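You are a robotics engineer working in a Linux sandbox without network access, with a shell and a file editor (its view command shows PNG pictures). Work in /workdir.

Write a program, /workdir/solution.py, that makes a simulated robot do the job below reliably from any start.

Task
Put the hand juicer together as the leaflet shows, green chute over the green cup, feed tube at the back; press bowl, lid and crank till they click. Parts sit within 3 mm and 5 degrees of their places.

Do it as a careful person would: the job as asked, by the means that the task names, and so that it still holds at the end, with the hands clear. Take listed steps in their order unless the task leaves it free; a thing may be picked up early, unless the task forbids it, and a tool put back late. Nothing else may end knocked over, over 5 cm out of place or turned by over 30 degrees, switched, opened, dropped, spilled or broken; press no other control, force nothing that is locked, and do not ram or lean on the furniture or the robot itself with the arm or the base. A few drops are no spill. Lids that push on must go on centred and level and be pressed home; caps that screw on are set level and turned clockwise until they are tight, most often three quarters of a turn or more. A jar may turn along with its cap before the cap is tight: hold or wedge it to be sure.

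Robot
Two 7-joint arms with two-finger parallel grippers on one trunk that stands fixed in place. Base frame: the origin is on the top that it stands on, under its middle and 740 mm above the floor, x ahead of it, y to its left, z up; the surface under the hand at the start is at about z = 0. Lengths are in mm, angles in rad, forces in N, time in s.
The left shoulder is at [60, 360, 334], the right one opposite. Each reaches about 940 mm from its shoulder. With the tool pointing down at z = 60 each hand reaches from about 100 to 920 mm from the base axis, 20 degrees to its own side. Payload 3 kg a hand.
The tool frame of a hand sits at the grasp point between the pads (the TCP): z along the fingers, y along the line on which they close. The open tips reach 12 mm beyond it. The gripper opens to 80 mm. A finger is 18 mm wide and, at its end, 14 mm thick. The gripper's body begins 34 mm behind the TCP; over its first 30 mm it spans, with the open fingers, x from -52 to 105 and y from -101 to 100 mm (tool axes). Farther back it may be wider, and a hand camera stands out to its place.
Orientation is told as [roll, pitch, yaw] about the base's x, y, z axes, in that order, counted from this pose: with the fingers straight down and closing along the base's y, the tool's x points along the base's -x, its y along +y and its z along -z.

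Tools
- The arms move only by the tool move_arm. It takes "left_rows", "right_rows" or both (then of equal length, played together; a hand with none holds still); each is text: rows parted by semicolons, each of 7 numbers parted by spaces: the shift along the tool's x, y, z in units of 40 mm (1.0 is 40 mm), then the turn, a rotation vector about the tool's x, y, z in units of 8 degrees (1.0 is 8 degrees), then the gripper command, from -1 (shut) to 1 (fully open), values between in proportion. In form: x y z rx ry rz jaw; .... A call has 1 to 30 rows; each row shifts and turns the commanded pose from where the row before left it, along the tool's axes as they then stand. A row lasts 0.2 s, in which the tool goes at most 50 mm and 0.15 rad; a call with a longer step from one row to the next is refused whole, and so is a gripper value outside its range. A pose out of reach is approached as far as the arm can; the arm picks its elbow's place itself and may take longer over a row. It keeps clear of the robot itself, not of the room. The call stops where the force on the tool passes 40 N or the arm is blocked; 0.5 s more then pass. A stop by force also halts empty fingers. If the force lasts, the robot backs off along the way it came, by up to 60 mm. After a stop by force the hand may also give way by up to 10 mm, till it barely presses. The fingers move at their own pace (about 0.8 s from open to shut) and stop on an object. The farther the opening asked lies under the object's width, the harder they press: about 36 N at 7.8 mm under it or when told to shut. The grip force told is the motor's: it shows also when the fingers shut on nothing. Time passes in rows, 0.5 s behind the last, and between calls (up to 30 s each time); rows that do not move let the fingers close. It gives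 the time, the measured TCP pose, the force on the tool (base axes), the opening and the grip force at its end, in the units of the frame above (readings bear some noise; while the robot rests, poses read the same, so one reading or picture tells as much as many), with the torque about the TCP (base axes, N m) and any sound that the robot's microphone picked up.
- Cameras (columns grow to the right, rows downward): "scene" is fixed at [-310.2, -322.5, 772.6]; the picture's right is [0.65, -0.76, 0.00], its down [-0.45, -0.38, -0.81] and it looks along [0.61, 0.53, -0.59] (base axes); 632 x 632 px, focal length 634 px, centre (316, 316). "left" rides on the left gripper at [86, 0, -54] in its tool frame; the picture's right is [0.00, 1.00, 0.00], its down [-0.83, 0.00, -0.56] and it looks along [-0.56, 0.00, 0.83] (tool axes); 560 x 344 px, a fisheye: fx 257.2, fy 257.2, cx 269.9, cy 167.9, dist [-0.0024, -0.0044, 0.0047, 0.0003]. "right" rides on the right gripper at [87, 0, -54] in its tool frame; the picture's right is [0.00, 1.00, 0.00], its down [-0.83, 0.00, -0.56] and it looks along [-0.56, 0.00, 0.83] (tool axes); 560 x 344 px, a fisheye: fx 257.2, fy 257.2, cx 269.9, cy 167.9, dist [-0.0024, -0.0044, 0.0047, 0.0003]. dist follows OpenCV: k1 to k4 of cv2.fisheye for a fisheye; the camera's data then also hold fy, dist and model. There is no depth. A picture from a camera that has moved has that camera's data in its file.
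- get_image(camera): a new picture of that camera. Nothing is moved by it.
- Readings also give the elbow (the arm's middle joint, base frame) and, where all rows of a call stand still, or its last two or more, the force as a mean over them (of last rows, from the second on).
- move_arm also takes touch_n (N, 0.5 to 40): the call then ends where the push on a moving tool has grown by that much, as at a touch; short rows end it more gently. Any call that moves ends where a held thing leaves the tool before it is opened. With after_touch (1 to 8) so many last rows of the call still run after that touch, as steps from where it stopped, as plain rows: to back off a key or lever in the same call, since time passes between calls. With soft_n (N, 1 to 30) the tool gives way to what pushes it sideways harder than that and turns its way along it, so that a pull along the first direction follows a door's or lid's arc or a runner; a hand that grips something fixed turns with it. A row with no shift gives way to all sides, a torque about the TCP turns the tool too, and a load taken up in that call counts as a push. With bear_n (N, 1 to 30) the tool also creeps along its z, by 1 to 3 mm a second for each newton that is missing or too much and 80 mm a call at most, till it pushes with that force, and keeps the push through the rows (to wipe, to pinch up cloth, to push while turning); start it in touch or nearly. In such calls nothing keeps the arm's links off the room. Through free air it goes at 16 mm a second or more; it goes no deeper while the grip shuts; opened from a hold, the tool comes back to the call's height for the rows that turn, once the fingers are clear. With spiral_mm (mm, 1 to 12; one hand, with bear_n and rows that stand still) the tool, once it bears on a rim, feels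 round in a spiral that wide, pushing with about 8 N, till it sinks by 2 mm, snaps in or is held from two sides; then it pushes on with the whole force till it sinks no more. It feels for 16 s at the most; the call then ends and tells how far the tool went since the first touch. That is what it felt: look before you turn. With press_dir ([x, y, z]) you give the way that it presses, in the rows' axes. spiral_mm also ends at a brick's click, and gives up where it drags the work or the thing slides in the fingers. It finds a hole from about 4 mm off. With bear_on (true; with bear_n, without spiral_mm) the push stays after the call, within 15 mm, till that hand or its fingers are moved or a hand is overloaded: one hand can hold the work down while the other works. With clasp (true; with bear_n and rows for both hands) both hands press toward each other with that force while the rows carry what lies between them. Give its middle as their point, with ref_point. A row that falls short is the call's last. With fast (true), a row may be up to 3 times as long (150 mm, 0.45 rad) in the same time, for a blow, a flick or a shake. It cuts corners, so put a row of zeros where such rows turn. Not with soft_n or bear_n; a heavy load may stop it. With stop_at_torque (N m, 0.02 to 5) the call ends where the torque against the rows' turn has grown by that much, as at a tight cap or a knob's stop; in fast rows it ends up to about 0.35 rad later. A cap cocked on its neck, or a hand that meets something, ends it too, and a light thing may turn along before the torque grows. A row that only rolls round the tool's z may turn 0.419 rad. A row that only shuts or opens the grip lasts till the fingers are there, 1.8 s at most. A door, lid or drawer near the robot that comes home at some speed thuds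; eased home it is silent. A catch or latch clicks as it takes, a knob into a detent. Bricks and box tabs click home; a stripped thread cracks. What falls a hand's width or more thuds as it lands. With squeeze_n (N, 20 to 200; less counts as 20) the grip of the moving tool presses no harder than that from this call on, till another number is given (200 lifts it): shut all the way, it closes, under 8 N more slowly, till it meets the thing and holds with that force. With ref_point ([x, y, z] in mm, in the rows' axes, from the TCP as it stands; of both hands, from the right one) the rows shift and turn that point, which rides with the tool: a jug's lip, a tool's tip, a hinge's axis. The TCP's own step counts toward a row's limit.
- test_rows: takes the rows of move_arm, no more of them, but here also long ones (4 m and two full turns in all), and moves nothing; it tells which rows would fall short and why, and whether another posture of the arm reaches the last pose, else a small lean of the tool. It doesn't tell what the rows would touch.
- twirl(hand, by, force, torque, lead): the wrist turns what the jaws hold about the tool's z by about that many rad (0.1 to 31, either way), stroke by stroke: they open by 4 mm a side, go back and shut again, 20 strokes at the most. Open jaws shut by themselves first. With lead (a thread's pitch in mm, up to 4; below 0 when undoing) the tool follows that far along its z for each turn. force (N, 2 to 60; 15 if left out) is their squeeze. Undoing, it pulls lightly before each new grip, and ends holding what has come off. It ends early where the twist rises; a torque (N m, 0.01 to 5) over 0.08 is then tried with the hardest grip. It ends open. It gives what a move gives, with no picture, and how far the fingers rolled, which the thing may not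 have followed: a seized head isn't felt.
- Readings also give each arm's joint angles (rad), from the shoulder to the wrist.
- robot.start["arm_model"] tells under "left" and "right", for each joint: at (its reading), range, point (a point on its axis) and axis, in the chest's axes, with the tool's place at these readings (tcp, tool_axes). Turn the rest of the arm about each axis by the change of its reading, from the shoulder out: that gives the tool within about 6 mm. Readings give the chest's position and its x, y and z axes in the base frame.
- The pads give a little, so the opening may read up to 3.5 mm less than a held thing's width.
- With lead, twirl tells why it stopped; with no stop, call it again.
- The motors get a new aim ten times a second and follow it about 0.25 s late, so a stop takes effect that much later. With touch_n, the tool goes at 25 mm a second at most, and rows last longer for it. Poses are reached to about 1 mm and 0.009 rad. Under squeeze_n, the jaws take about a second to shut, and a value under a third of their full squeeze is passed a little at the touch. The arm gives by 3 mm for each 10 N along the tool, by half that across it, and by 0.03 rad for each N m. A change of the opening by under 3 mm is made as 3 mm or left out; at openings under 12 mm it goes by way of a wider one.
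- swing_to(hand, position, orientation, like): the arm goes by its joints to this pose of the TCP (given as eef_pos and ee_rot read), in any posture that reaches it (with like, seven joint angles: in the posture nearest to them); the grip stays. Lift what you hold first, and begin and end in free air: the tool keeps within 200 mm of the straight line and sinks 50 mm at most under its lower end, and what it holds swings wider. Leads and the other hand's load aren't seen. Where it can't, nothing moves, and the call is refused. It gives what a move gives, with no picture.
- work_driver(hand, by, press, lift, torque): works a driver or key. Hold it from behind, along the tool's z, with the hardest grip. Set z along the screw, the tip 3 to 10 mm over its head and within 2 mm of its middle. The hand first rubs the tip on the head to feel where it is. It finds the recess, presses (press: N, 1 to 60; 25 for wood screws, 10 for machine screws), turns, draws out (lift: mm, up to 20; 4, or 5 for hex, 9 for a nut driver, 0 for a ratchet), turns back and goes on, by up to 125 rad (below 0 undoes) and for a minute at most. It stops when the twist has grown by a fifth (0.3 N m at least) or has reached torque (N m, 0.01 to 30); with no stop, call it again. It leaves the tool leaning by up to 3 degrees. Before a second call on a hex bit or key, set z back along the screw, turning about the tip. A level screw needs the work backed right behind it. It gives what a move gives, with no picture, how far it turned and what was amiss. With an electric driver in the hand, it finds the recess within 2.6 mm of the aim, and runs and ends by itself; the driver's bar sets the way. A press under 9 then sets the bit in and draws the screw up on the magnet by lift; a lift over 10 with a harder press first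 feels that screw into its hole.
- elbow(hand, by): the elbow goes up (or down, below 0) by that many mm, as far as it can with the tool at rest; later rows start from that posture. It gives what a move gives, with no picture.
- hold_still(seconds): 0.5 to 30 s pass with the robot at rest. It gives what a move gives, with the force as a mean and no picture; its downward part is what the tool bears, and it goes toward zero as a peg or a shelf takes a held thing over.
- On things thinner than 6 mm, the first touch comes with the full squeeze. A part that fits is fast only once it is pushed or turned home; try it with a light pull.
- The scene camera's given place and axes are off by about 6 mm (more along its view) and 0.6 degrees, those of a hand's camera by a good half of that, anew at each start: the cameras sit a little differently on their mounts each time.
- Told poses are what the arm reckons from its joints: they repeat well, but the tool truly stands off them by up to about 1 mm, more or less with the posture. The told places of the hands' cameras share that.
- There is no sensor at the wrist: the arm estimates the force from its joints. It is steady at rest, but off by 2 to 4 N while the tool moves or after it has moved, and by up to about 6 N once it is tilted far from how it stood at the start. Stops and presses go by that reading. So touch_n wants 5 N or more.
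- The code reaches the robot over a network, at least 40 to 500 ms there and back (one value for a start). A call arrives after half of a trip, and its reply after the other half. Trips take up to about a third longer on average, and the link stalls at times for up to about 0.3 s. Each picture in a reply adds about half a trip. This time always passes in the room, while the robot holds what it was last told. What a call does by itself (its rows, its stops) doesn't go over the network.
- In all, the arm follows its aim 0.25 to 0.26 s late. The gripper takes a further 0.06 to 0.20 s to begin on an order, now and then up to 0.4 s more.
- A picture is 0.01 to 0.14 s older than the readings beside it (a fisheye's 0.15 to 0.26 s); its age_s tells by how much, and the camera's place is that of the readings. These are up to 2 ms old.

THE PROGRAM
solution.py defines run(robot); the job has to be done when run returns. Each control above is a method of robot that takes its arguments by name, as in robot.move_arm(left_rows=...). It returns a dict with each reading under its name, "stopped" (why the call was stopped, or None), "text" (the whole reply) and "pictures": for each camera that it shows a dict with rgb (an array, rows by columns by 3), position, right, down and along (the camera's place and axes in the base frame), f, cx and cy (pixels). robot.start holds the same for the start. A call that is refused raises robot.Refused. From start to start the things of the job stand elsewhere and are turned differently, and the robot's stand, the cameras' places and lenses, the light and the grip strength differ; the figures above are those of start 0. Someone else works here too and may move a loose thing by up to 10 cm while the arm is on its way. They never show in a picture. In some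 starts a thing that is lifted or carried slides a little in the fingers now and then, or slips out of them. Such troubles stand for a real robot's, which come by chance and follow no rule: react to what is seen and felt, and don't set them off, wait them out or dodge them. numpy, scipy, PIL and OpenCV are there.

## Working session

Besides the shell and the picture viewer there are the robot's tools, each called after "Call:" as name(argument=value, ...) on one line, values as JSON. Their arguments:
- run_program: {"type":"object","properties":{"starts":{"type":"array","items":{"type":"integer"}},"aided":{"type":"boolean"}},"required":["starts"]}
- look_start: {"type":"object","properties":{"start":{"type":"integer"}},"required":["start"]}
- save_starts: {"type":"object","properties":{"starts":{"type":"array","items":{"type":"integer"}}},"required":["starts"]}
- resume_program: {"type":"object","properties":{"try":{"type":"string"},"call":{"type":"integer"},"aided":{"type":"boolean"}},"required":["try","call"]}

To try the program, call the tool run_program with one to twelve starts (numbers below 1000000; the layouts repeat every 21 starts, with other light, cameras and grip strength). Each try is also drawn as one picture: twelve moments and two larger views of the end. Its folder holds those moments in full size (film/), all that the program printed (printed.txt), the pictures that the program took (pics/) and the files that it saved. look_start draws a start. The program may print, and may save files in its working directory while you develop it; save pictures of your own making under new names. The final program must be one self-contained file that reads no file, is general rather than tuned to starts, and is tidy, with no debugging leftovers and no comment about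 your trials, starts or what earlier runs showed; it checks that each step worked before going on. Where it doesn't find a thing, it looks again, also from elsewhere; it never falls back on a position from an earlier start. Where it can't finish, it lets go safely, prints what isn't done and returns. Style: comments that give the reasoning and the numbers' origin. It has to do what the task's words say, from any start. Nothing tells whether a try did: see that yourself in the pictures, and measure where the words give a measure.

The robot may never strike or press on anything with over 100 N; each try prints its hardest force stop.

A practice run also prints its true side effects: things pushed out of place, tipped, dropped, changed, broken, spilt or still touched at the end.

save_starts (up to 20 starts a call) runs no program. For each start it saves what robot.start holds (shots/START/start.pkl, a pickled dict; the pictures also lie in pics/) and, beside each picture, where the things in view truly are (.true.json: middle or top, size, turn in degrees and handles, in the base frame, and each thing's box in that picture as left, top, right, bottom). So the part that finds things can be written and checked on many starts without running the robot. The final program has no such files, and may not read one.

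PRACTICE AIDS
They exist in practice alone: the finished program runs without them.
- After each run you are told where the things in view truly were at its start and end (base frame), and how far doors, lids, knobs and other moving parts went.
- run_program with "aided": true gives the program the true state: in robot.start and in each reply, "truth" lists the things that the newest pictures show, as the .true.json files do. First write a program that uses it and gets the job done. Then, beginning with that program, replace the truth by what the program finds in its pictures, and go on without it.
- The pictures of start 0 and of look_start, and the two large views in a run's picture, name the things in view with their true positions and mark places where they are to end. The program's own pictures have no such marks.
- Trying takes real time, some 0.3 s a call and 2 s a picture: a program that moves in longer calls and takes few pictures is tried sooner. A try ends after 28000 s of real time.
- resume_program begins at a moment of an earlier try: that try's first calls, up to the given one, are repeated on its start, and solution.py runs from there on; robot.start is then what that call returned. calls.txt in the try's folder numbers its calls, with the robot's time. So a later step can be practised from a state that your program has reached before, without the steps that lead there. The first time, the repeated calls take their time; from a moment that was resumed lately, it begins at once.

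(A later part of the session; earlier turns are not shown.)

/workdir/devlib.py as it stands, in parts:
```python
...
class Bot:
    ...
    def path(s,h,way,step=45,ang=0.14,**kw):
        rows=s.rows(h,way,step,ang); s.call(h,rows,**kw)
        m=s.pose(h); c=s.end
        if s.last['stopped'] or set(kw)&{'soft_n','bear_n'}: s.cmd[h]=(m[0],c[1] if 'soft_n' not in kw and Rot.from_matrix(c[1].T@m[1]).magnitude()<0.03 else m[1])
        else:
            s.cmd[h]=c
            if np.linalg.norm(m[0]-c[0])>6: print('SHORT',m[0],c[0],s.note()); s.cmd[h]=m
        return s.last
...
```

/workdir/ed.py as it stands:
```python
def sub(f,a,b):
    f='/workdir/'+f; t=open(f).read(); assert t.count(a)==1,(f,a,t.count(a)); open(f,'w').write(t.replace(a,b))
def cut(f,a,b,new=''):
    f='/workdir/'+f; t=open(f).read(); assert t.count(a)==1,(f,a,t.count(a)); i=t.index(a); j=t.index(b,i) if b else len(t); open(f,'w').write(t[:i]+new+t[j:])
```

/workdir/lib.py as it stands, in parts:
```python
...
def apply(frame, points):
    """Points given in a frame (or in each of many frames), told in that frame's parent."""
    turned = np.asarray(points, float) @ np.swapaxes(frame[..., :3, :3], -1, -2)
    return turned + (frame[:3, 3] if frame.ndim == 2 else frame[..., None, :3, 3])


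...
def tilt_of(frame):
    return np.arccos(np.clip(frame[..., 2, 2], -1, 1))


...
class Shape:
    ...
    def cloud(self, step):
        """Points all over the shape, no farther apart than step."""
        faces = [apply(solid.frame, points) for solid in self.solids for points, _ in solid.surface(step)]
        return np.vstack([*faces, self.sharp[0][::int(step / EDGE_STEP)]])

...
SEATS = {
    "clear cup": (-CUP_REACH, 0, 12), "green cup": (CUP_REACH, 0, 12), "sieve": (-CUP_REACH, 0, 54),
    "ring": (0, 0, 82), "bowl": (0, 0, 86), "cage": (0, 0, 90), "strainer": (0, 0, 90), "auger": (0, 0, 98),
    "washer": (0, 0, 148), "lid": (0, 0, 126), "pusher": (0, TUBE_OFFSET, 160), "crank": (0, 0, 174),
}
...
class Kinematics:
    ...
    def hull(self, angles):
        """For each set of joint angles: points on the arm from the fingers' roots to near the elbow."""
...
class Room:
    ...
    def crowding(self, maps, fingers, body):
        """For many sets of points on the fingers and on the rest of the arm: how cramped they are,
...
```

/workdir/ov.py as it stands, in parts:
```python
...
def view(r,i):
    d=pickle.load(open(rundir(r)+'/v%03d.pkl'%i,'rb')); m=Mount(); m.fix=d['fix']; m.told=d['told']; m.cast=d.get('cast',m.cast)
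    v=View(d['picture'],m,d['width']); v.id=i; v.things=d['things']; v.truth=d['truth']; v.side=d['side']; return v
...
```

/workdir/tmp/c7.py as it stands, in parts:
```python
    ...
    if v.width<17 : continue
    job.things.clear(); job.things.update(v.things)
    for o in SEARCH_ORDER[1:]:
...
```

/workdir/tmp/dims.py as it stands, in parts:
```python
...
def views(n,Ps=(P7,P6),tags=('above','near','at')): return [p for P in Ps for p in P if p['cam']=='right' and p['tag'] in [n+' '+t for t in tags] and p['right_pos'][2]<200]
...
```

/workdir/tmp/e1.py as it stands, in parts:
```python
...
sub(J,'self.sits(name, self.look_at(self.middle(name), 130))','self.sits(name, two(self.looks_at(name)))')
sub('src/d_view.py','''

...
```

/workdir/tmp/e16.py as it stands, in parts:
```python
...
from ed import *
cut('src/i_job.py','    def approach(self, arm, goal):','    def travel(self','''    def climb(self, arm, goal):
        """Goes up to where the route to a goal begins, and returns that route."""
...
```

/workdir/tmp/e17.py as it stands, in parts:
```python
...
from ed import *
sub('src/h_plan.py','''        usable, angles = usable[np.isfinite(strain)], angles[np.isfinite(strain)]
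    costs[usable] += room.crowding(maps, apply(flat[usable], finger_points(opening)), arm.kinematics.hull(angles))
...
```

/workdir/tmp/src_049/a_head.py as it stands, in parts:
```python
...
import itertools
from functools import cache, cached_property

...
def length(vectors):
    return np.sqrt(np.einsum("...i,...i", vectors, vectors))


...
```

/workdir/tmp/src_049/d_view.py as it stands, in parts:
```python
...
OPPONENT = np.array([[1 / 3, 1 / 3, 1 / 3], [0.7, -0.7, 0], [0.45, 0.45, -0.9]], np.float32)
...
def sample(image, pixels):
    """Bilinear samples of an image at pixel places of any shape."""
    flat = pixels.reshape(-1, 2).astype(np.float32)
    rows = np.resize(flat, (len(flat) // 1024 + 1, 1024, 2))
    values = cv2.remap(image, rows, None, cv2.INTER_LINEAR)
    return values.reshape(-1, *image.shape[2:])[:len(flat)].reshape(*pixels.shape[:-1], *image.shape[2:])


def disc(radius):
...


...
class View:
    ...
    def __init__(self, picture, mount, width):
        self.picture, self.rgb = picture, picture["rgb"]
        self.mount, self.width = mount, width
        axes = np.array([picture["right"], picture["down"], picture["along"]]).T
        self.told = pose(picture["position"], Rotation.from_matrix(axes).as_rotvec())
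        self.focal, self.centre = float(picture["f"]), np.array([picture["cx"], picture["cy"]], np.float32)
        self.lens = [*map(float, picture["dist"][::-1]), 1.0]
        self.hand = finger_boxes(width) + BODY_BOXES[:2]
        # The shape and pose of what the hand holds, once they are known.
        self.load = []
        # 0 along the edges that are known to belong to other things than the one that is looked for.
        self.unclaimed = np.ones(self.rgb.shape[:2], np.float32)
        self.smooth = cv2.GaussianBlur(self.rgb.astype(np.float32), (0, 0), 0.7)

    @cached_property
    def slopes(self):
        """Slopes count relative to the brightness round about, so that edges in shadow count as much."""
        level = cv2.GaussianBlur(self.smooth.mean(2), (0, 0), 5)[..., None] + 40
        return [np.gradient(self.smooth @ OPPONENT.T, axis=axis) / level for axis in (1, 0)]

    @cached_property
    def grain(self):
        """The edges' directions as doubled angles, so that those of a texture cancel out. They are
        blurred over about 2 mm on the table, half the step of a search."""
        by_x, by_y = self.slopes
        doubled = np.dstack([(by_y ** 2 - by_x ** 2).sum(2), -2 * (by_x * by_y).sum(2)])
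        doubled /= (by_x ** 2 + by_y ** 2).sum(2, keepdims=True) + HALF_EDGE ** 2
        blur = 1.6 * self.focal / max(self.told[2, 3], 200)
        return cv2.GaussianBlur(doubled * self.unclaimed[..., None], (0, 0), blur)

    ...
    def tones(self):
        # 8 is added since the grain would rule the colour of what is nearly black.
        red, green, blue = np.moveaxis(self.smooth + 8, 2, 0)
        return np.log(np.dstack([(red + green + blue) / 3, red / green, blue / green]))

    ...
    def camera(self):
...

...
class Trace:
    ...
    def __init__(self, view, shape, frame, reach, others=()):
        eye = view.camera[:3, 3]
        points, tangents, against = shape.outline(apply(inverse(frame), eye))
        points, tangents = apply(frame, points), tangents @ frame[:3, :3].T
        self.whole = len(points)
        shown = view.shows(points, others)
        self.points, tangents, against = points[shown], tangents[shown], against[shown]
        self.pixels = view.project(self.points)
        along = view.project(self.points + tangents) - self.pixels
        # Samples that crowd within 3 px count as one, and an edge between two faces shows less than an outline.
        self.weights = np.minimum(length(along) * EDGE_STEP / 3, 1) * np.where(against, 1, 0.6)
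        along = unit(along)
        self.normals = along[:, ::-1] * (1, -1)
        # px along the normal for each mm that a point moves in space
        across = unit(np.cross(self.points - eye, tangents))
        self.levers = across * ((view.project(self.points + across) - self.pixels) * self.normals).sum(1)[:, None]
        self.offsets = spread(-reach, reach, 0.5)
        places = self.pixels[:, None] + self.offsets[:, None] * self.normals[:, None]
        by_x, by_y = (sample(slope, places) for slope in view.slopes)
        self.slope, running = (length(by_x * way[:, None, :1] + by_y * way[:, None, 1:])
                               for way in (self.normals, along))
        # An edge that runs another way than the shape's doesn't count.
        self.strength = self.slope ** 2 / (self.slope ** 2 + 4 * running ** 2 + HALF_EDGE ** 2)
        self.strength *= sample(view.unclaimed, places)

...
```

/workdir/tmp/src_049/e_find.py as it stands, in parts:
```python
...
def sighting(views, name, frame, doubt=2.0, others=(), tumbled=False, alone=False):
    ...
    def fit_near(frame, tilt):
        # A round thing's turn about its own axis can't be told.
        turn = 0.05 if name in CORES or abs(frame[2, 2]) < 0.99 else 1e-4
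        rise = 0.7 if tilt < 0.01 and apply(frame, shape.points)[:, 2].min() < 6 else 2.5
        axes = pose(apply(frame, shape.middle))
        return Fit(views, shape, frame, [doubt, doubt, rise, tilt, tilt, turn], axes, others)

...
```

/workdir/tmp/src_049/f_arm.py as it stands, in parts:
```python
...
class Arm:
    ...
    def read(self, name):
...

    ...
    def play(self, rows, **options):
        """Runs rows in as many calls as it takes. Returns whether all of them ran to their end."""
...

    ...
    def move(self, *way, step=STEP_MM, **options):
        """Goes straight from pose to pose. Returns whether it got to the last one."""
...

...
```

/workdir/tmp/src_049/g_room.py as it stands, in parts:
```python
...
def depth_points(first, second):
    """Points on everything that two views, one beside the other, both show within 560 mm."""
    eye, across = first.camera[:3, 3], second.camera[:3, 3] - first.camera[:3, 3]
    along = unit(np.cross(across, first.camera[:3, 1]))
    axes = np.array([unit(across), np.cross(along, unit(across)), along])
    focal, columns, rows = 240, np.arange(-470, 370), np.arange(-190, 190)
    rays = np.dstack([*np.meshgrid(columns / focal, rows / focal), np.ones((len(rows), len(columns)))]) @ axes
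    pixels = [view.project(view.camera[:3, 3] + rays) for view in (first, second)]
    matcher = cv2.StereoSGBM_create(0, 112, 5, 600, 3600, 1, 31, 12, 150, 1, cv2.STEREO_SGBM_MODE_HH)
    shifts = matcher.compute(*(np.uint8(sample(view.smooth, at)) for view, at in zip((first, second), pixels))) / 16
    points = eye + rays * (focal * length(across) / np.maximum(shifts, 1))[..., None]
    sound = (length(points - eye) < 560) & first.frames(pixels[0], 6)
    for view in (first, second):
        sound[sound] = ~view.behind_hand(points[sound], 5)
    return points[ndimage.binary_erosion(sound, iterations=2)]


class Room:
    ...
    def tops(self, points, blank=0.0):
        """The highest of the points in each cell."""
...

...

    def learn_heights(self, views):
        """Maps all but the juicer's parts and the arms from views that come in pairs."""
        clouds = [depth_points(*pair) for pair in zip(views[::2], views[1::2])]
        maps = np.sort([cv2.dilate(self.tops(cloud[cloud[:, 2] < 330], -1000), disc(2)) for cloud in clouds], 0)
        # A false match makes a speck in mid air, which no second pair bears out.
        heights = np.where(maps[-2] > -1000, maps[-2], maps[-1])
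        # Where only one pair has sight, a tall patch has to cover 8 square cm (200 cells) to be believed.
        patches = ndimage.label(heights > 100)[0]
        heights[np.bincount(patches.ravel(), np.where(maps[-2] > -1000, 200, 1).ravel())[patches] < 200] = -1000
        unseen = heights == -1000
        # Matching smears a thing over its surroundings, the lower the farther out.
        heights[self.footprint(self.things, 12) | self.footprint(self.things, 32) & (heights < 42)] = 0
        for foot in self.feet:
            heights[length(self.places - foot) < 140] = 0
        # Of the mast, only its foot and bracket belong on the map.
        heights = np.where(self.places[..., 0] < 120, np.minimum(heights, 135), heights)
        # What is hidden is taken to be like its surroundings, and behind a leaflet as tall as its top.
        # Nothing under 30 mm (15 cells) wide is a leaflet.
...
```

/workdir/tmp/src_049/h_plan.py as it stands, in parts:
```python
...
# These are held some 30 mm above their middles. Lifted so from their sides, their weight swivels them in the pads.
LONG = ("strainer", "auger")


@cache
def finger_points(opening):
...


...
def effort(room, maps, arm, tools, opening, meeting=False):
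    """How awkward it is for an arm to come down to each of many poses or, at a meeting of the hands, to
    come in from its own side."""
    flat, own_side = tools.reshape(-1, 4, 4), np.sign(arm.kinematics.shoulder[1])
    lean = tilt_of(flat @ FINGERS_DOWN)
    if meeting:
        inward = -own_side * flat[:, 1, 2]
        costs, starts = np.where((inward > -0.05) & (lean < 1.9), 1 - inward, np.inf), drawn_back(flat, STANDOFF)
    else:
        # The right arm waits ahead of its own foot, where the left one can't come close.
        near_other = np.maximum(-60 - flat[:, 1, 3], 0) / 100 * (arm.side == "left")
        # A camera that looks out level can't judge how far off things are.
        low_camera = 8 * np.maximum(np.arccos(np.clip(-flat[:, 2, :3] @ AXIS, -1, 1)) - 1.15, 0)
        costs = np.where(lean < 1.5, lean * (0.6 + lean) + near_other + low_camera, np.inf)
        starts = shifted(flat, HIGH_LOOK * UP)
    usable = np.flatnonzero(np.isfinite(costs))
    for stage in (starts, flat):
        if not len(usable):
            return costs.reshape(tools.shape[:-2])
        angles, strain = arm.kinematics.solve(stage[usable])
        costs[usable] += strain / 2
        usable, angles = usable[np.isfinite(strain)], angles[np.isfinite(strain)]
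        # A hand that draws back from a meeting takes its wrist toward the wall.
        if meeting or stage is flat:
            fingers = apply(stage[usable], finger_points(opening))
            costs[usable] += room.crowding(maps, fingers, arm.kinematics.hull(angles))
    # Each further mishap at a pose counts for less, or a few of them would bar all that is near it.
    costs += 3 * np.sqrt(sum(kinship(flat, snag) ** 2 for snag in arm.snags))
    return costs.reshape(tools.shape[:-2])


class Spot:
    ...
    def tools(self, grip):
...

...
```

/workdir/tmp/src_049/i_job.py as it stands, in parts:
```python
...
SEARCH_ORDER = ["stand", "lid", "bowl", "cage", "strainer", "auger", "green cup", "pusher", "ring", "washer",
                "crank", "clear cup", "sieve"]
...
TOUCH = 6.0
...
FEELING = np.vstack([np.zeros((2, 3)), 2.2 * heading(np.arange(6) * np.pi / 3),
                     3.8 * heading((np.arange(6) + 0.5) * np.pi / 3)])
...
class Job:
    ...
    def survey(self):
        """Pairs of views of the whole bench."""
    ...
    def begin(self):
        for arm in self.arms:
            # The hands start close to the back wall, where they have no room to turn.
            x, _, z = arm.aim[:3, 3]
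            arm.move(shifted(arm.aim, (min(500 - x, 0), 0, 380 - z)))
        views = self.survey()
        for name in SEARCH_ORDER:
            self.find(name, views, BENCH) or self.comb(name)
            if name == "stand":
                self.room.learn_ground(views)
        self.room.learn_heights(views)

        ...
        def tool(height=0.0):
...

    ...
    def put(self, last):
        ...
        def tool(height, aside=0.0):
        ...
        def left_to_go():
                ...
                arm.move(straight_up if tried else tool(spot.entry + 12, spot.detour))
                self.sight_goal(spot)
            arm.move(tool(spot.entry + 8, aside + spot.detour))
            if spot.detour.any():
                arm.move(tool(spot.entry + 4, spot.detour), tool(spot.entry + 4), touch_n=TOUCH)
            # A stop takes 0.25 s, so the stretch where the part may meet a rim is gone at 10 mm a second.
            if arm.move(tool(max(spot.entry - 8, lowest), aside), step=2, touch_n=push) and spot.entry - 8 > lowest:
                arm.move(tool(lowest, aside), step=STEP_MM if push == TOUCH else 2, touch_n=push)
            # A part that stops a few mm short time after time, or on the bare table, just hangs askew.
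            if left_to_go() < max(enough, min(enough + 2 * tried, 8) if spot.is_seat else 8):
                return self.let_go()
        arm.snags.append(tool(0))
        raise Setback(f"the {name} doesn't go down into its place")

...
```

```bash
cd /workdir && grep -n "smooth\|\.slopes\|unclaimed" src/*.py | grep -v "^src/i_job" && cat > tmp/e19.py <<'EOF'
import sys; sys.path.insert(0,'/workdir')
from ed import *
sub('src/a_head.py','from functools import cache, cached_property','from functools import cache, cached_property, lru_cache')
sub('src/d_view.py','''        self.unclaimed = np.ones(self.rgb.shape[:2], np.float32)
        self.smooth = cv2.GaussianBlur(self.rgb.astype(np.float32), (0, 0), 0.7)

    @cached_property
    def slopes(self):
        """Slopes count relative to the brightness round about, so that edges in shadow count as much."""
        level = cv2.GaussianBlur(self.smooth.mean(2), (0, 0), 5)[..., None] + 40
        return [np.gradient(self.smooth @ OPPONENT.T, axis=axis) / level for axis in (1, 0)]
''','''        self.unclaimed = np.ones(self.rgb.shape[:2], np.float32)

    def smooth(self):
        return cv2.GaussianBlur(self.rgb.astype(np.float32), (0, 0), 0.7)

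    # These take 5 MB a view, so they are kept for no more views than go into one fit.
    @lru_cache(6)
    def slopes(self):
        """Slopes count relative to the brightness round about, so that edges in shadow count as much."""
        colours = self.smooth() @ OPPONENT.T
        level = cv2.GaussianBlur(colours[..., 0], (0, 0), 5)[..., None] + 40
        return [np.gradient(colours, axis=axis) / level for axis in (1, 0)]
''')
sub('src/d_view.py','by_x, by_y = self.slopes\n','by_x, by_y = self.slopes()\n')
sub('src/d_view.py','np.moveaxis(self.smooth + 8, 2, 0)','np.moveaxis(self.smooth() + 8, 2, 0)')
sub('src/d_view.py','for slope in view.slopes)','for slope in view.slopes())')
sub('src/g_room.py','''    shifts = matcher.compute(*(np.uint8(sample(view.smooth, at)) for view, at in zip((first, second), pixels))) / 16
''','''    shifts = matcher.compute(*(np.uint8(sample(view.smooth(), at)) for view, at in zip((first, second), pixels))) / 16
''')
cut('src/g_room.py','    def learn_heights(self, views):','        unseen = heights == -1000','''    def stereo(self, views):
        """The heights that pairs of views show, and -1000 where they show nothing."""
        clouds = (depth_points(*pair) for pair in zip(views[::2], views[1::2]))
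        maps = np.sort([cv2.dilate(self.tops(cloud[cloud[:, 2] < 330], -1000), disc(2)) for cloud in clouds], 0)
        # A false match makes a speck in mid air, which no second pair bears out.
        heights = np.where(maps[-2] > -1000, maps[-2], maps[-1])
        # Where only one pair has sight, a tall patch has to cover 8 square cm (200 cells) to be believed.
        patches = ndimage.label(heights > 100)[0]
        heights[np.bincount(patches.ravel(), np.where(maps[-2] > -1000, 200, 1).ravel())[patches] < 200] = -1000
        return heights

    def learn_heights(self, heights):
        """Maps all but the juicer's parts and the arms from the stereo heights."""
''')
sub('src/i_job.py','''        views = self.survey()
        for name in SEARCH_ORDER:''','''        heights = self.room.stereo(views := self.survey())
        for name in SEARCH_ORDER:''')
sub('src/i_job.py','self.room.learn_heights(views)','self.room.learn_heights(heights)')
sub('src/h_plan.py','''    flat, own_side = tools.reshape(-1, 4, 4), np.sign(arm.kinematics.shoulder[1])
''','''    flat, own_side = tools.reshape(-1, 4, 4), np.sign(arm.kinematics.shoulder[1])
    if len(flat) > BATCH:
        batches = np.array_split(flat, len(flat) // BATCH + 1)
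        return np.hstack([effort(room, maps, arm, some, opening, meeting) for some in batches]).reshape(tools.shape[:-2])
''')
sub('src/h_plan.py','''LONG = ("strainer", "auger")
''','''LONG = ("strainer", "auger")
# So many poses are judged at once; the points on the arm take some 200 kB for each.
BATCH = 250
''')
EOF
python3 tmp/e19.py && python3 build.py && sed -i 's/^job.things.clear()/job.things.clear(); H=job.room.stereo(views); rss("stereo")/; s/job.room.learn_heights(views)/job.room.learn_heights(H)/' tmp/mem.py && cd tmp && time python3 mem.py; awk 'length>120{print FILENAME": "FNR": "length}' ../lib.py
```

```text
src/d_view.py:87:        self.unclaimed = np.ones(self.rgb.shape[:2], np.float32)
src/d_view.py:88:        self.smooth = cv2.GaussianBlur(self.rgb.astype(np.float32), (0, 0), 0.7)
src/d_view.py:93:        level = cv2.GaussianBlur(self.smooth.mean(2), (0, 0), 5)[..., None] + 40
src/d_view.py:94:        return [np.gradient(self.smooth @ OPPONENT.T, axis=axis) / level for axis in (1, 0)]
src/d_view.py:100:        by_x, by_y = self.slopes
src/d_view.py:104:        return cv2.GaussianBlur(doubled * self.unclaimed[..., None], (0, 0), blur)
src/d_view.py:109:        red, green, blue = np.moveaxis(self.smooth + 8, 2, 0)
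src/d_view.py:119:        rest, claimed = copy.copy(self), np.zeros_like(self.unclaimed)
src/d_view.py:123:        rest.unclaimed = 1 - cv2.dilate(claimed, disc(2))
src/d_view.py:196:        by_x, by_y = (sample(slope, places) for slope in view.slopes)
src/d_view.py:201:        self.strength *= sample(view.unclaimed, places)
src/g_room.py:20:    shifts = matcher.compute(*(np.uint8(sample(view.smooth, at)) for view, at in zip((first, second), pixels))) / 16
imported               rss 87 peak 88  traced peak 0
loaded                 rss 104 peak 113  traced peak 26
views                  rss 127 peak 127  traced peak 40
stereo                 rss 187 peak 305  traced peak 108
80.0878141092165
-99.91218589078352
stand                  rss 260 peak 305  traced peak 143
stand                  rss 257 peak 315  traced peak 194
lid                    rss 257 peak 315  traced peak 159
bowl                   rss 258 peak 315  traced peak 159
cage                   rss 258 peak 315  traced peak 156
strainer               rss 258 peak 315  traced peak 158
auger                  rss 258 peak 315  traced peak 158
green cup              rss 258 peak 315  traced peak 154
pusher                 rss 258 peak 315  traced peak 156
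ring                   rss 263 peak 315  traced peak 151
washer                 rss 263 peak 315  traced peak 155
crank                  rss 302 peak 315  traced peak 185
clear cup              rss 302 peak 315  traced peak 164
sieve                  rss 302 peak 315  traced peak 155
heights                rss 301 peak 315  traced peak 142
freed                  rss 301 peak 315  traced peak 125
carry bowl             rss 290 peak 341  traced peak 211
carry crank            rss 290 peak 341  traced peak 156
relay True             rss 260 peak 378  traced peak 250
relay True             rss 260 peak 378  traced peak 231
../lib.py: 1431: 121
real	3m8.391s
user	3m22.028s
sys	0m1.932s
```

```bash
cd /workdir && cat > tmp/e20.py <<'EOF'
import sys; sys.path.insert(0,'/workdir')
from ed import *
cut('src/h_plan.py','    if len(flat) > BATCH:','    lean = tilt_of(flat')
sub('src/h_plan.py','''# So many poses are judged at once; the points on the arm take some 200 kB for each.
BATCH = 250
''','')
sub('src/h_plan.py','''            fingers = apply(stage[usable], finger_points(opening))
            costs[usable] += room.crowding(maps, fingers, arm.kinematics.hull(angles))
''','''            # The points on the arm take some 500 kB for each pose, so the poses go in batches.
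            for some in (slice(first, first + 50) for first in range(0, len(usable), 50)):
                fingers = apply(stage[usable[some]], finger_points(opening))
                costs[usable[some]] += room.crowding(maps, fingers, arm.kinematics.hull(angles[some]))
''')
EOF
python3 tmp/e20.py && python3 build.py && awk 'length>120{print FILENAME": "FNR": "length": "$0}' lib.py; sed -i 's/^tracemalloc.start()/pass/' tmp/mem.py; cd tmp; time python3 mem.py | tail -8; cd ..; python3 sm.py 49 | cut -c1-1700
```

```text
clear cup              rss 298 peak 312  traced peak 0
sieve                  rss 298 peak 312  traced peak 0
heights                rss 297 peak 312  traced peak 0
freed                  rss 297 peak 312  traced peak 0
carry bowl             rss 297 peak 312  traced peak 0
carry crank            rss 297 peak 312  traced peak 0
relay True             rss 297 peak 312  traced peak 0
relay True             rss 297 peak 312  traced peak 0
049_start234: | clear#83 | clear c#84 R 0.0/0.0 | green c#111 R 0.3/0.3 | sieve#138 R 0.3/0.3 <#142 73.4   swung> | ring#166 R 0.0/0.0 | inspect#190 | bowl#211 R 0.0/0.0 snap | cage#252 t t R 0.0/0.0 {REFUSED #261 swing_to 237 307 148 } | straine#286 R 0.3/0.3 mcran0.16(v50) | auger#319 R 0.6/0.6 !!NOT SITTING !!the auger doesn't seem to sit in its place | auger#343 | washer#354 R 0.0/0.0 | lid#383 R 0.0/0.0 snap | pusher#422 R 0.0/0.0 | crank#451 L4relay 0.3/0.0 snap | inspect#518 {end t981 real 2462 swings 91}
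049_start235: <#32 80.2   swung> | clear#84 | clear c#85 R 0.0/0.0 MISS[-2.7, 0.2, 0.1] | green c#113 R 0.3/0.3 | sieve#141 R 0.6/0.6 | ring#169 R 0.0/0.0 | inspect#196 | bowl#217 R 0.0/0.0 snap | cage#255 R 0.0/0.0 | straine#280 R 0.3/0.3 | auger#313 t*12 L 0.6/0.6 | washer#372 L1 0.3/0.3 | lid#396 R 0.0/0.0 {REFUSED #406 swing_to 307 323 140 } snap | pusher#443 R 0.0/0.0 <#460 35.0   swung> | crank#473 L2relay 0.1/0.1 snap | inspect#543 {end t1017 real 2544 swings 107}
049_start236: | clear#83 | clear c#84 R 0.0/0.0 | green c#111 R 0.0/0.0 | sieve#137 R 0.3/0.3 <#142 73.1   swung> <#143 73.1   swung> | ring#169 R 0.0/0.0 SLID[35](0.62>0.75 #1) | inspect#195 | bowl#216 L 0.0/0.0 HERR[-3.6, -0.6, 1.5] HERR[-3.6, -1.1, 0.3] snap | cage#275 R 0.0/0.0 <#289 3.5   ['right hand out of reach,']> | straine#304 R 0.0/0.0 | auger#331 R 0.0/0.0 | washer#357 R 0.3/0.3 | lid#383 R 0.0/0.0 snap | pusher#425 R 0.3/0.3 | crank#452 R1 0.1/0.0 {unpeg tilt -0.068 blue 0.119} MISS[1.9, -0.4, -0.5, 1.0] snap | inspect#495 {end t1051 real 2439 swings 79}
049_start237: <#31 79.9   swung> | clear#83 [stand to 327 401 0]R 0.3/0.3 {REFUSED #88 swing_to 289 401 192 } m0.27(v18) m0.28(v19) SLID[20](0.41>0.50 #1) | clear c#107 t t L1 0.8/0.8 | green c#142 R 0.0/0.0 | sieve#173 t*4 L 0.6/0.6 | ring#223 L 0.3/0.3 | inspect#250 | bowl#281 L 0.6/0.6 {REFUSED #319 swing_to 327 401 175 } snap | cage#327 L 0.6/0.6 | straine#355 L 0.6/0.6 | auger#382 R 0.3/0.3 SLID[63](0.50>0.59 #3) | washer#414 R 0.3/0.3 | lid#440 L 0.6/0.6 fit_[71]0.27 {REFUSED #492 swing_to 328 402 218 } snap | pusher#500 R 0.3/0.3 | crank#528 R1 0.2/0.1 {unpeg tilt -0.080 blue 0.129} fit_[88]0.14 snap | inspect#571 {end t1036 real 2871 swings 110}
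049_start238: found sieve 89 -72 1 err -4.7 -1.8 0.5 | clear#83 | clear c#84 R 0.3/0.3 | green c#111 R 0.0/0.0 m0.17(v24) {refind green cup [24] False 6s} !!the green cup isn't where it was {refind green cup [25, 26] True 385 -129 -0 tilt 0.0 err -1.1 0.5 -0.5 m0.35/0.60 8s} | green c#133 R 0.0/0.0 | sieve#160 L 0.6/0.6 | ring#203 L 0.3/0.3 SLID[39](0.56>0.70 #1) | inspect#227 fit_[43,0.42 sits[43,0.46 | bowl#255 R 0.0/0.0 snap | cage#300 t*6 R 0.6/0.6 SLID[54](0.34>0.72 #1) | straine#343 R 0.3/0.3 <#363 36.3 stopped (right hand): the held thing left the tool; the commanded pose is now the measured one thud swung> !!the strainer has slipped out {refind strainer [58, 59] True 269 121 24 tilt 1.5 err -2.2 -1.4 -0.7 m0.37/0.54 22s} | inspect#377 | straine#399 R2relay 0.3/0.3 SLID[68](0.43>0.62 #1) | auger#460 L 0.0/0.0 m0.33(v72) SLID[73](0.57>0.65 #2) | washer#489 L 0.3/0.3 SLID[78](0.52>0.65 #1) | lid#514 R 0.0/0.0 mcran0.16(v80) SLID[82](0.41>0.66 #1) snap | pusher#561 R 0.0/0.0 | crank#590 R5relay 0.2/0.0 snap | inspect#663 {end t1347 real 2744 swings 155}
049_start239: | clear#84 | clear c#85 R 0.0/0.0 <#99 36.9 stopped in row 3 (right hand): the held thing left the tool  []> !!the clear cup has slipped out {refind clear cup [20, 21] True 242 -58 33 tilt 1.7 err 1.0 1.4 3.2 m0.41/0.54 103s} | inspect#114 | clear c#115 L2relay 0.5/0.0 !!the clear cup lies otherwise than it seemed | clear c#134 L2relay 0.3/0.0 !!the clear cup lies otherwise than it seemed | clear c#153 R2relay 0.6/0.3 | green c#208 R 0.0/0.0 | sieve#239 R 0.3/0.3 | ring#268 R 0.0/0.0 SLID[45](0.60>0.69 #1) !!NOT SITTING !!the ring doesn't seem to sit in its place | ring#292 !!NOT SITTING R 0.0/0.0 m0.34(v49) !!the ring lies otherwise than it seemed | ring#313 R 0.2/0.3 | inspect#345 | bowl#366 L 0.0/0.0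 snap | cage#415 R 0.0/0.0 | straine#442 R 0.6/0.6 | auger#470 R 0.0/0.0 m0.33(v76) | washer#496 R 0.0/0.0 | lid#524 R 0.0/0.0 snap | pusher#564 R 0.0/0.0 | crank#596 R1 0.1/0.0 {unpeg tilt -0.082 blue 0.122} snap | inspect#640 {end t1311 real 2722 swings 126}
049_start240:
049_start241: | clear#83 | clear c#84 R 0.0/0.0 MISS[171.3, -0.2, 0.1] | green c#111 R 0.3/0.3 {REFUSED #127 swing_to 345 400 186 } MISS[-172.1, -1.0, 0.1] | sieve#140 R 0.0/0.0 MISS[171.2, 0.8, 0.1] | ring#169 R 0.0/0.0 SLID[35](0.63>0.73 #1) sits[36]0.25 !!NOT SITTING !!the ring doesn't seem to sit in its place | ring#193 R 0.0/0.0 m0.09(v37) {refind ring [37] True 330 317 91 tilt 0.4 err -0.3 1.3 -0.9 m0.37/0.57 24s} !!the ring lies otherwise than it seemed | ring#201 R 0.2/0.6 | inspect#231 MISS[171.2, 0.8, 0.1] MISS[-172.1, -1.0, 0.1] | bowl#253 L 0.6/0.6 m0.22(v48) {refind bowl [48] True 468 461 -0 tilt 0.0 err 2.3 0.2 0.1 y0.4 m0.60/0.81 8s} !!the bowl has moved | bowl#270 L 0.6/0.6 MISS[0.1, -0.3, 0.8, 180.0] !!the bowl doesn't click !!the bowl doesn't click !!the bowl doesn't click !!the bowl doesn't click !!the bowl doesn't click !!the bowl doesn't click !!the bowl doesn't click !!the bowl doesn't click !!the bowl doesn't click !!the bowl doesn't click !!the bowl doesn't click !!the bowl doesn't click !!the bowl doesn't click !!the bowl has been tried too often {end t878 real 2365 swings 65}
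049_start242: | clear#84 [ring to 575 -193 0]L 0.6/0.6 !!the hand didn't get down to the ring | clear#99 | clear c#100 R 0.0/0.0 | green c#132 R 0.3/0.3 | sieve#159 L 0.3/0.3 | ring#192 L 0.0/0.0 SLID[36](0.43>0.59 #3) | inspect#216 | bowl#243 R 0.0/0.0 snap | cage#280 R 0.3/0.3 SLID[49](0.47>0.74 #1) | straine#308 R 0.3/0.3 | auger#335 L 0.0/0.0 m0.35(v56) | washer#368 R 0.3/0.3 | lid#401 R 0.0/0.0 m0.33(v65) snap | pusher#442 R 0.0/0.0 | crank#471 R4relay 0.1/0.0 MISS[1.9, -0.4, -0.5, 1.0] snap | inspect#540 fit_[83,0.47 sits[83,0.47 fit_[85,0.49 {end t1064 real 2641 swings 114}
049_start243:
049_start244: <#32 80.1   swung> | clear#84 | clear c#85 R 0.3/0.3 | green c#112 R 0.0/0.0 | sieve#140 R 0.6/0.6 | ring#168 R 0.0/0.0 | inspect#193 | bowl#216 R 0.0/0.0 SLID[43](0.49>0.61 #1) snap | cage#253 R 0.0/0.0 | straine#282 R 0.0/0.0 m0.35(v50) | auger#310 R 0.0/0.0 | washer#335 R 0.0/0.0 | lid#365 R 0.0/0.0 snap | pusher#405 t L 0.6/0.6 | crank#444 L5relay 0.1/0.0 hand[78]0.49 snap | inspect#509 {end t1051 real 2450 swings 113}
049_start245: | clear#83
real	2m12.251s
user	2m26.963s
sys	0m1.435s
```

```bash
cd /workdir && for s in 239 241; do echo == $s; awk '/== ring/{f=1} /== inspect/{f=0} f' runs/049_start$s/log.txt | cut -c1-170 | grep -v "fit in_hand" | head -50; done; echo 242; awk '/found ring/{print} /== clear call/{f=1} /== clear cup/{f=0} f' runs/049_start242/log.txt | cut -c1-200
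```

```text
== 239
== ring call 268 t657 real 2121
  plan ring right grip 0 cost 1.7 lean 0.00 0.00 to 363 117 83
    sight confirm ring [43] merit 0.49 score 0.81 at 478.4 115.1 17.8 step -1.0 1.2 -1.0 err 0.4 0.1 -0.3
      #276 t672 r {'touch_n': 6.0} pos 479.0 114.9 68.0 F 0.9 -0.6 1.9 w 62.3   []
    sight confirm ring [43, 44] merit 0.48 score 0.77 at 478.2 115.1 18.1 step -0.1 -0.0 0.3 err 0.2 0.1 0.0
      #279 t677 r {'touch_n': 6.0} pos 478.2 114.6 28.5 F 0.2 -0.5 0.4 w 62.3   []
      #280 t679 r {'squeeze_n': 20} pos 478.2 114.8 28.5 F 0.2 -0.2 1.5 w 46.9   []
    held err 1.1 0.9 -0.1 stand err 0.5 -0.0 0.6 y0.0
    fit fit_near [45] score 0.65 shown 0.69 step -0.7 0.8 0.1 / 0.2 0.1 0.1
      #286 t690 r {'touch_n': 14} pos 363.7 116.8 102.0 F -1.7 2.3 5.7 w 46.9   []
      #287 t691 r {'touch_n': 14} pos 363.7 117.0 101.6 F -2.3 0.6 9.7 w 46.9   []
    fit fit_near [46] score 0.67 shown 0.86 step 0.0 0.1 -0.0 / 0.3 -0.0 0.0
    fit sits [46] score 0.51 shown 0.81 step 0.2 0.1 6.3 / -0.3 0.6 0.0
  !! NOT SITTING
    TRUE miss 0.0 -0.0 10.1  stand err 1.4 0.6 -0.0 y0.2
  !! the ring doesn't seem to sit in its place
== ring call 292 t698 real 2160
    fit fit_near [47, 48] score 0.63 shown 1.00 step 0.2 0.1 -0.3 / 0.1 0.1 0.0
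    fit sits [47, 48] score 0.67 shown 1.00 step 0.3 0.1 7.5 / 0.1 0.2 -0.0
  !! NOT SITTING
    TRUE miss 0.0 -0.0 10.1  stand err 1.5 0.4 -0.3 y0.2
  plan ring right grip 0 cost 1.6 lean 0.01 0.00 to 364 117 82
    sight confirm ring [49] merit 0.34 score 0.55 at 363.8 117.7 90.6 step -0.6 0.5 1.3 err 0.8 0.7 -1.5
      #310 t726 r {'touch_n': 6.0} pos 364.0 115.5 140.7 F -0.7 0.0 0.6 w 62.9   []
    sight confirm ring [49, 50] merit 0.36 score 0.55 at 363.5 117.5 92.5 step -0.1 -0.5 1.8 err 0.7 -0.2 0.3
  !! the ring lies otherwise than it seemed
== ring call 313 t730 real 2188
  plan ring right grip 0 cost 2.1 lean 0.16 0.30 to 364 117 82
    sight confirm ring [51, 52] merit 0.40 score 0.58 at 363.8 118.5 92.1 step 0.3 1.0 -0.4 err 1.0 0.8 -0.1
      #325 t747 r {'touch_n': 6.0} pos 365.9 113.7 141.7 F 0.0 0.8 0.4 w 62.9   []
    sight confirm ring [51, 52, 53] merit 0.39 score 0.57 at 363.7 118.4 92.3 step -0.1 -0.1 0.1 err 0.9 0.7 0.0
      #328 t752 r {'touch_n': 6.0} pos 365.7 113.0 101.9 F 0.1 -0.4 1.1 w 62.9   []
      #329 t754 r {'squeeze_n': 20} pos 365.4 112.7 101.9 F -0.3 0.1 1.8 w 45.8   []
    held err 0.8 0.2 0.5 stand err 1.5 0.4 -0.3 y0.2
    fit fit_near [54] score 0.68 shown 0.93 step 0.3 -1.5 0.1 / -0.2 -0.2 -0.1
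    held err 0.9 0.6 -0.4 stand err -0.0 0.2 0.1 y0.1
    fit fit_near [55] score 0.66 shown 0.89 step -0.1 0.2 0.6 / -0.1 -0.2 0.0
      #339 t769 r {'touch_n': 14} pos 361.1 117.9 101.2 F 0.8 -0.5 2.3 w 45.2   []
      #340 t770 r {'touch_n': 14} pos 360.7 117.9 99.0 F 1.1 -1.2 2.4 w 45.2   []
    fit fit_near [56] score 0.68 shown 0.99 step 0.4 -0.2 -0.0 / -0.1 -0.2 -0.0
    fit sits [56] score 0.86 shown 0.82 step -0.1 -0.1 0.2 / 0.7 -0.1 -0.0
    TRUE miss 0.0 -0.0 0.1  stand err -0.1 -0.1 -0.0 y0.1
== 241
== ring call 169 t307 real 1760
  plan ring right grip 0 cost 1.7 lean 0.00 0.00 to 331 317 82
    sight confirm ring [33] merit 0.57 score 0.83 at 457.2 327.9 19.0 step -0.6 0.8 -3.0 err -0.8 0.9 0.9
      #177 t330 r {'touch_n': 6.0} pos 457.2 328.1 69.0 F 0.7 -1.0 1.4 w 62.6   []
    sight confirm ring [33, 34] merit 0.54 score 0.79 at 457.3 327.8 19.3 step 0.1 -0.1 0.3 err -0.7 0.8 1.2
      #180 t336 r {'touch_n': 6.0} pos 458.2 327.3 28.7 F 0.1 -0.1 1.4 w 62.6   []
      #181 t338 r {'squeeze_n': 20} pos 458.1 327.5 29.3 F 0.2 0.4 1.1 w 46.2   []
    held err -0.6 0.2 1.0 stand err 0.1 2.8 0.1 y179.9
    fit fit_near [35] score 0.60 shown 0.70 step -1.4 0.6 -0.1 / -0.3 -0.1 0.1
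      #187 t349 r {'touch_n': 14} pos 330.2 316.7 116.0 F -0.8 0.5 1.2 w 46.2   []
      #188 t352 r {'touch_n': 14} pos 329.9 316.2 102.4 F -1.6 -5.5 12.2 w 45.9   []
    fit fit_near [36] score 0.62 shown 0.86 step 0.5 -0.3 0.3 / -0.2 -0.4 -0.0
    fit sits [36] score 0.25 shown 0.78 step -0.1 0.0 1.1 / -0.2 -0.1 0.0
  !! NOT SITTING
    TRUE miss -0.8 -1.2 10.1  stand err -0.4 1.9 0.3 y180.0
  !! the ring doesn't seem to sit in its place
== ring call 193 t362 real 1821
  plan ring right grip 0 cost 1.6 lean 0.01 0.01 to 330 316 82
    sight confirm ring [37] merit 0.09 score 0.27 at 332.0 309.6 92.7 step 1.0 -3.0 1.0 err 2.0 -6.4 0.6
  refind ring [37] True 330 317 91 tilt 0.4 err -0.3 1.3 -0.9 m0.37/0.57 24s
    sight confirm ring [37] merit 0.37 score 0.60 at 330.0 315.8 92.9 step 0.1 -0.8 1.5 err -0.2 0.5 0.6
  !! the ring lies otherwise than it seemed
== ring call 201 t408 real 1881
  plan ring right grip 0 cost 3.0 lean 0.21 0.56 to 330 316 82
    sight confirm ring [38, 39] merit 0.42 score 0.59 at 328.8 313.8 93.4 step -1.2 -2.0 0.6 err -1.5 -1.4 1.1
      #215 t438 r {'touch_n': 6.0} pos 327.8 320.4 143.8 F -0.4 -0.7 1.7 w 62.9   []
    sight confirm ring [38, 39, 40] merit 0.39 score 0.56 at 329.0 314.2 94.1 step 0.2 0.3 0.7 err -1.2 -1.1 1.8
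      #218 t444 r {'touch_n': 6.0} pos 328.5 320.5 104.1 F -0.9 0.8 0.2 w 62.9   []
      #219 t446 r {'squeeze_n': 20} pos 328.6 320.4 104.3 F -0.8 1.2 0.3 w 45.6   []
    held err -1.3 -1.2 0.9 stand err -0.4 1.9 0.3 y180.0
    fit fit_near [41] score 0.62 shown 0.68 step -3.7 1.7 -0.3 / 0.4 -0.1 0.1
      #225 t459 r {'touch_n': 14} pos 330.5 314.2 118.3 F 0.1 -1.3 -0.2 w 45.2   []
      #226 t462 r {'touch_n': 14} pos 330.1 314.4 99.7 F -0.8 -1.7 0.8 w 45.2   []
    fit fit_near [42] score 0.65 shown 1.00 step 0.2 0.3 -0.2 / 0.4 -0.2 -0.0
    fit sits [42] score 0.92 shown 0.80 step 0.0 0.3 1.4 / 0.1 0.4 0.0
    TRUE miss 1.2 -0.8 0.1  stand err -2.9 -1.2 -0.2 y180.0
242
  found ring 483 144 10 err 0.4 1.4 -8.2
== clear call 84 t84 real 1075
  plan ring left grip 0 cost 4.1 lean 0.55 0.55 to 575 -193 0
    sight confirm ring [18] merit 0.57 score 0.90 at 483.8 145.8 17.6 step 0.5 1.4 7.7 err 0.8 2.8 -0.5
      #98 t151 l {'touch_n': 6.0} pos 483.4 144.6 111.7 F 0.5 1.3 1.2 w 63.0 stopped in row 2 (left hand): TOUCH  []
  !! the hand didn't get down to the ring
== clear call 99 t153 real 1541
```

```bash
cd /workdir && for d in runs/04[2-9]_start*; do awk -v d=$d '/== ring/{f=1;n++} /== inspect/{f=0} f&&n==1&&/touch_n.: 14/{l=$0} f&&n==1&&/NOT SITTING/{ns=1} END{if(l!="") print d, substr(l,index(l,"pos"),70), ns?"NOTSIT":""}' $d/log.txt; done | awk '{print $1,$5,$9,$12,$13,$NF}'
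```

```text
runs/042_start210 96.2 -0.1 []  []
runs/042_start213 95.7 2.4 []  []
runs/042_start214 101.1 1.8 stopped in NOTSIT
runs/042_start215 96.8 -0.1 []  []
runs/043_start216 98.9 1.0 []  []
runs/043_start217 98.1 -0.6 []  []
runs/043_start218 96.2 4.0 []  []
runs/043_start219 97.1 2.9 []  []
runs/043_start220 101.1 8.2 [] NOTSIT NOTSIT
runs/043_start221 96.1 0.0 []  []
runs/043_start222 96.4 0.6 []  []
runs/043_start223 96.4 -1.3 []  []
runs/044_start216 98.2 1.2 []  []
runs/044_start220 96.6 1.5 []  []
runs/044_start224 96.7 2.7 []  []
runs/044_start225 96.4 1.3 []  []
runs/044_start226 97.6 0.0 []  []
runs/047_start223 97.3 -0.7 []  []
runs/047_start227 94.1 2.7 []  []
runs/047_start228 96.8 1.1 []  []
runs/047_start229 98.1 2.0 []  []
runs/047_start230 97.0 0.7 []  []
runs/047_start231 97.6 3.7 []  []
runs/047_start232 97.7 1.4 []  []
runs/047_start233 95.9 -0.3 []  []
runs/049_start234 98.5 -0.2 []  []
runs/049_start235 98.0 1.3 []  []
runs/049_start236 97.4 1.2 []  []
runs/049_start237 99.1 -0.2 []  []
runs/049_start238 100.9 5.0 []  []
runs/049_start239 101.6 9.7 [] NOTSIT NOTSIT
runs/049_start241 102.4 12.2 [] NOTSIT NOTSIT
runs/049_start242 98.0 4.3 []  []
runs/049_start244 100.9 3.8 []  []
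```

```bash
cd /workdir && grep -h "found ring\|found washer" runs/04[2-9]*/log.txt | awk '{print $2,$NF}' | sort -k1,1 -k2,2n | awk '{a[$1]=a[$1]" "$2} END{for(k in a)print k,a[k]}'; cat > tmp/e21.py <<'EOF'
import sys; sys.path.insert(0,'/workdir')
from ed import *
sub('src/e_find.py','''        rise = 0.7 if tilt < 0.01 and apply(frame, shape.points)[:, 2].min() < 6 else 2.5
''','''        # The table's height is known, and from afar the pictures err by more than that of the board's pads.
        is_far = length(views[0].camera[:3, 3] - frame[:3, 3]) > 300 and not tumbled
        rise = 0.7 if tilt < 0.01 and (is_far or apply(frame, shape.points)[:, 2].min() < 6) else 2.5
''')
sub('src/i_job.py','''            # A part that stops a few mm short time after time''','''            if push != TOUCH and gap + 1.5 < left_to_go() < enough:
                # The ring is threaded but binds, with only 0.6 mm of play. A wiggle frees it.
                arm.move(*(tool(gap, aside + 0.6 * wiggle) for wiggle in FEELING[7:0:-1]))
            # A part that stops a few mm short time after time''')
EOF
python3 tmp/e21.py && python3 build.py && cat > solution.py <<'EOF'
import sys; sys.path.insert(0,'/workdir')
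import devjob, lib, os
def run(robot):
    lib.SEATS=dict(list(lib.SEATS.items())[:4])
    x=robot.start['truth']; 
    devjob.run(robot,open('/workdir/tmp/state.txt').read().strip())
EOF
echo /workdir/runs/049_start239/state_ring.pkl > tmp/state.txt
```

```text
washer  -2.8 -0.4 -0.3 0.0 0.1 0.2 0.3 0.5 0.9 0.9 0.9 1.1 1.1 1.4 1.6 1.6 1.9 2.0 2.0 2.1 2.2 2.3 2.4 2.4 2.5 2.6 2.7 2.8 2.8 3.0 3.2 3.5 3.9 4.1 4.4
ring  -8.2 -4.9 -4.8 -2.4 -1.6 -1.5 -1.4 -0.7 -0.0 -0.0 0.0 0.1 0.1 0.1 0.1 0.2 0.7 0.7 0.7 0.8 1.1 1.2 1.2 1.3 1.3 1.3 1.3 1.4 1.4 1.5 2.1 2.2 2.4 2.9 3.9
```

Call:
resume_program(try="049_start239", call=268, aided=true)

```text
start 239: the program ran to its end; ended at 719 s after 49 calls; force stops 0; side effects: none; picture: runs/050_start239/film.png
truly, at the start (base frame, mm): juicer stand middle [363.0, 117.0, 58.0], turned -95.0 degrees; clear juice cup middle [347.0, -70.0, 26.0], turned 19.0 degrees; green pulp cup middle [393.0, -150.0, 26.0], turned -93.0 degrees; pip sieve middle [217.0, -123.0, 9.0], turned 34.0 degrees; orange sealing ring middle [478.0, 115.0, 20.0], turned -90.0 degrees; green wiper cage middle [306.0, 355.0, 26.0], turned -81.0 degrees; steel strainer middle [149.0, 49.0, 31.0], turned -88.0 degrees; brown auger middle [232.0, -43.0, 48.0], turned -76.0 degrees; white thrust washer middle [478.0, 40.0, 20.0], turned -90.0 degrees; green pusher middle [572.0, -257.0, 16.0], turned 10.0 degrees; juicing bowl middle [575.0, 367.0, 23.0], turned -91.0 degrees; juicer lid middle [185.0, 212.0, 26.0], turned -149.0 degrees; crank middle [478.0, -71.0, 39.0], turned -90.0 degrees; leaflet middle [643.0, 53.0, 133.0], turned -91.0 degrees; large white ring middle [458.0, -278.0, 20.0], turned -90.0 degrees; large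 white ring middle [458.0, -342.0, 20.0], turned -90.0 degrees
truly, at the end (base frame, mm): juicer stand middle [363.0, 117.0, 58.0], turned -95.0 degrees; clear juice cup middle [370.0, 204.0, 38.0], turned -71.0 degrees; green pulp cup middle [356.0, 31.0, 38.0], turned -68.0 degrees; pip sieve middle [370.0, 203.0, 63.0], turned 60.0 degrees; orange sealing ring middle [363.0, 117.0, 84.0], turned -19.0 degrees; green wiper cage middle [306.0, 355.0, 26.0], turned -81.0 degrees; steel strainer middle [149.0, 49.0, 31.0], turned -88.0 degrees; brown auger middle [225.0, -40.0, 48.0], turned -73.0 degrees; white thrust washer middle [478.0, 40.0, 20.0], turned -90.0 degrees; green pusher middle [572.0, -257.0, 16.0], turned 10.0 degrees; juicing bowl middle [575.0, 367.0, 23.0], turned -91.0 degrees; juicer lid middle [185.0, 212.0, 26.0], turned -149.0 degrees; crank middle [478.0, -71.0, 39.0], turned -90.0 degrees; leaflet middle [642.0, -550.0, 133.0], turned -90.0 degrees; large white ring middle [458.0, -342.0, 20.0], turned -90.0 degrees; small white ring middle [393.0, -342.0, 20.0], turned -90.0 degrees
```

```bash
cd /workdir && grep -v "fit in_hand" runs/050_start239/log.txt | cut -c1-170 | head -24; sed -n 12,26p runs/050_start239/calls.txt; echo /workdir/runs/049_start241/state_ring.pkl > tmp/state.txt
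```

```text
== ring call 269 t658 real 337
  plan ring right grip 0 cost 1.7 lean 0.00 0.00 to 363 117 83
    sight confirm ring [0] merit 0.50 score 0.82 at 478.3 115.1 17.9 step -1.0 1.1 -0.9 err 0.3 0.1 -0.2
      #277 t669 r {'touch_n': 6.0} pos 478.6 114.4 68.4 F 1.5 0.5 1.6 w 62.3   []
    sight confirm ring [0, 1] merit 0.46 score 0.76 at 478.2 115.0 18.4 step -0.1 -0.0 0.5 err 0.2 0.0 0.3
      #280 t673 r {'touch_n': 6.0} pos 478.2 115.1 28.9 F 0.8 0.5 0.3 w 62.3   []
      #281 t675 r {'squeeze_n': 20} pos 478.1 115.0 28.9 F 0.9 0.3 0.5 w 46.9   []
    held err 0.3 1.0 0.6 stand err 0.5 -0.0 0.6 y0.0
    fit fit_near [2] score 0.64 shown 0.68 step -1.0 0.5 0.1 / 0.3 0.1 0.1
      #287 t684 r {'touch_n': 14} pos 363.3 117.5 101.1 F -1.6 4.1 2.1 w 46.7   []
      #288 t685 r {'touch_n': 14} pos 363.3 117.5 99.0 F -1.0 3.7 2.1 w 46.7   []
    fit fit_near [3] score 0.69 shown 0.88 step 0.1 -0.0 -0.2 / 0.3 0.0 0.0
    fit sits [3] score 0.85 shown 0.78 step 0.2 0.0 0.3 / 0.1 -0.2 -0.0
    TRUE miss 0.0 -0.0 0.1  stand err 1.1 0.7 -0.2 y0.2
== inspect call 293 t690 real 369
    fit fit_near [4, 5] score 0.62 shown 1.00 step -1.2 0.6 -0.5 / 0.1 0.2 -0.0
    fit fit_near [4, 5] score 0.62 shown 0.91 step -0.3 -0.1 -0.7 / 0.2 0.1 -0.0
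    fit sits [4, 5] score 0.70 shown 0.93 step 1.0 0.1 -0.3 / 0.1 0.0 0.0
    TRUE miss 0.3 0.5 0.1  stand err 1.8 2.2 -0.7 y0.1
    fit fit_near [6, 7] score 0.63 shown 0.97 step 1.1 -1.1 -1.3 / 0.2 0.1 -0.0
    fit fit_near [6, 7] score 0.64 shown 0.86 step -0.0 0.0 -1.3 / 0.2 0.1 -0.0
    fit sits [6, 7] score 0.59 shown 1.00 step -0.5 0.0 -0.6 / -0.1 0.0 -0.0
    TRUE miss -0.3 -0.5 0.1  stand err 0.6 1.2 -1.3 y0.0
end t719 real 392 swings 8
12 15.2 s move_arm
13 15.4 s get_image
14 16.6 s move_arm
15 18.4 s swing_to
16 19.3 s move_arm
17 20.3 s move_arm
18 20.5 s get_image
19 21.8 s move_arm
20 22.7 s move_arm
21 23.0 s get_image
22 24.2 s move_arm
23 26.4 s swing_to
24 27.3 s move_arm
25 28.2 s move_arm
26 28.5 s get_image
```

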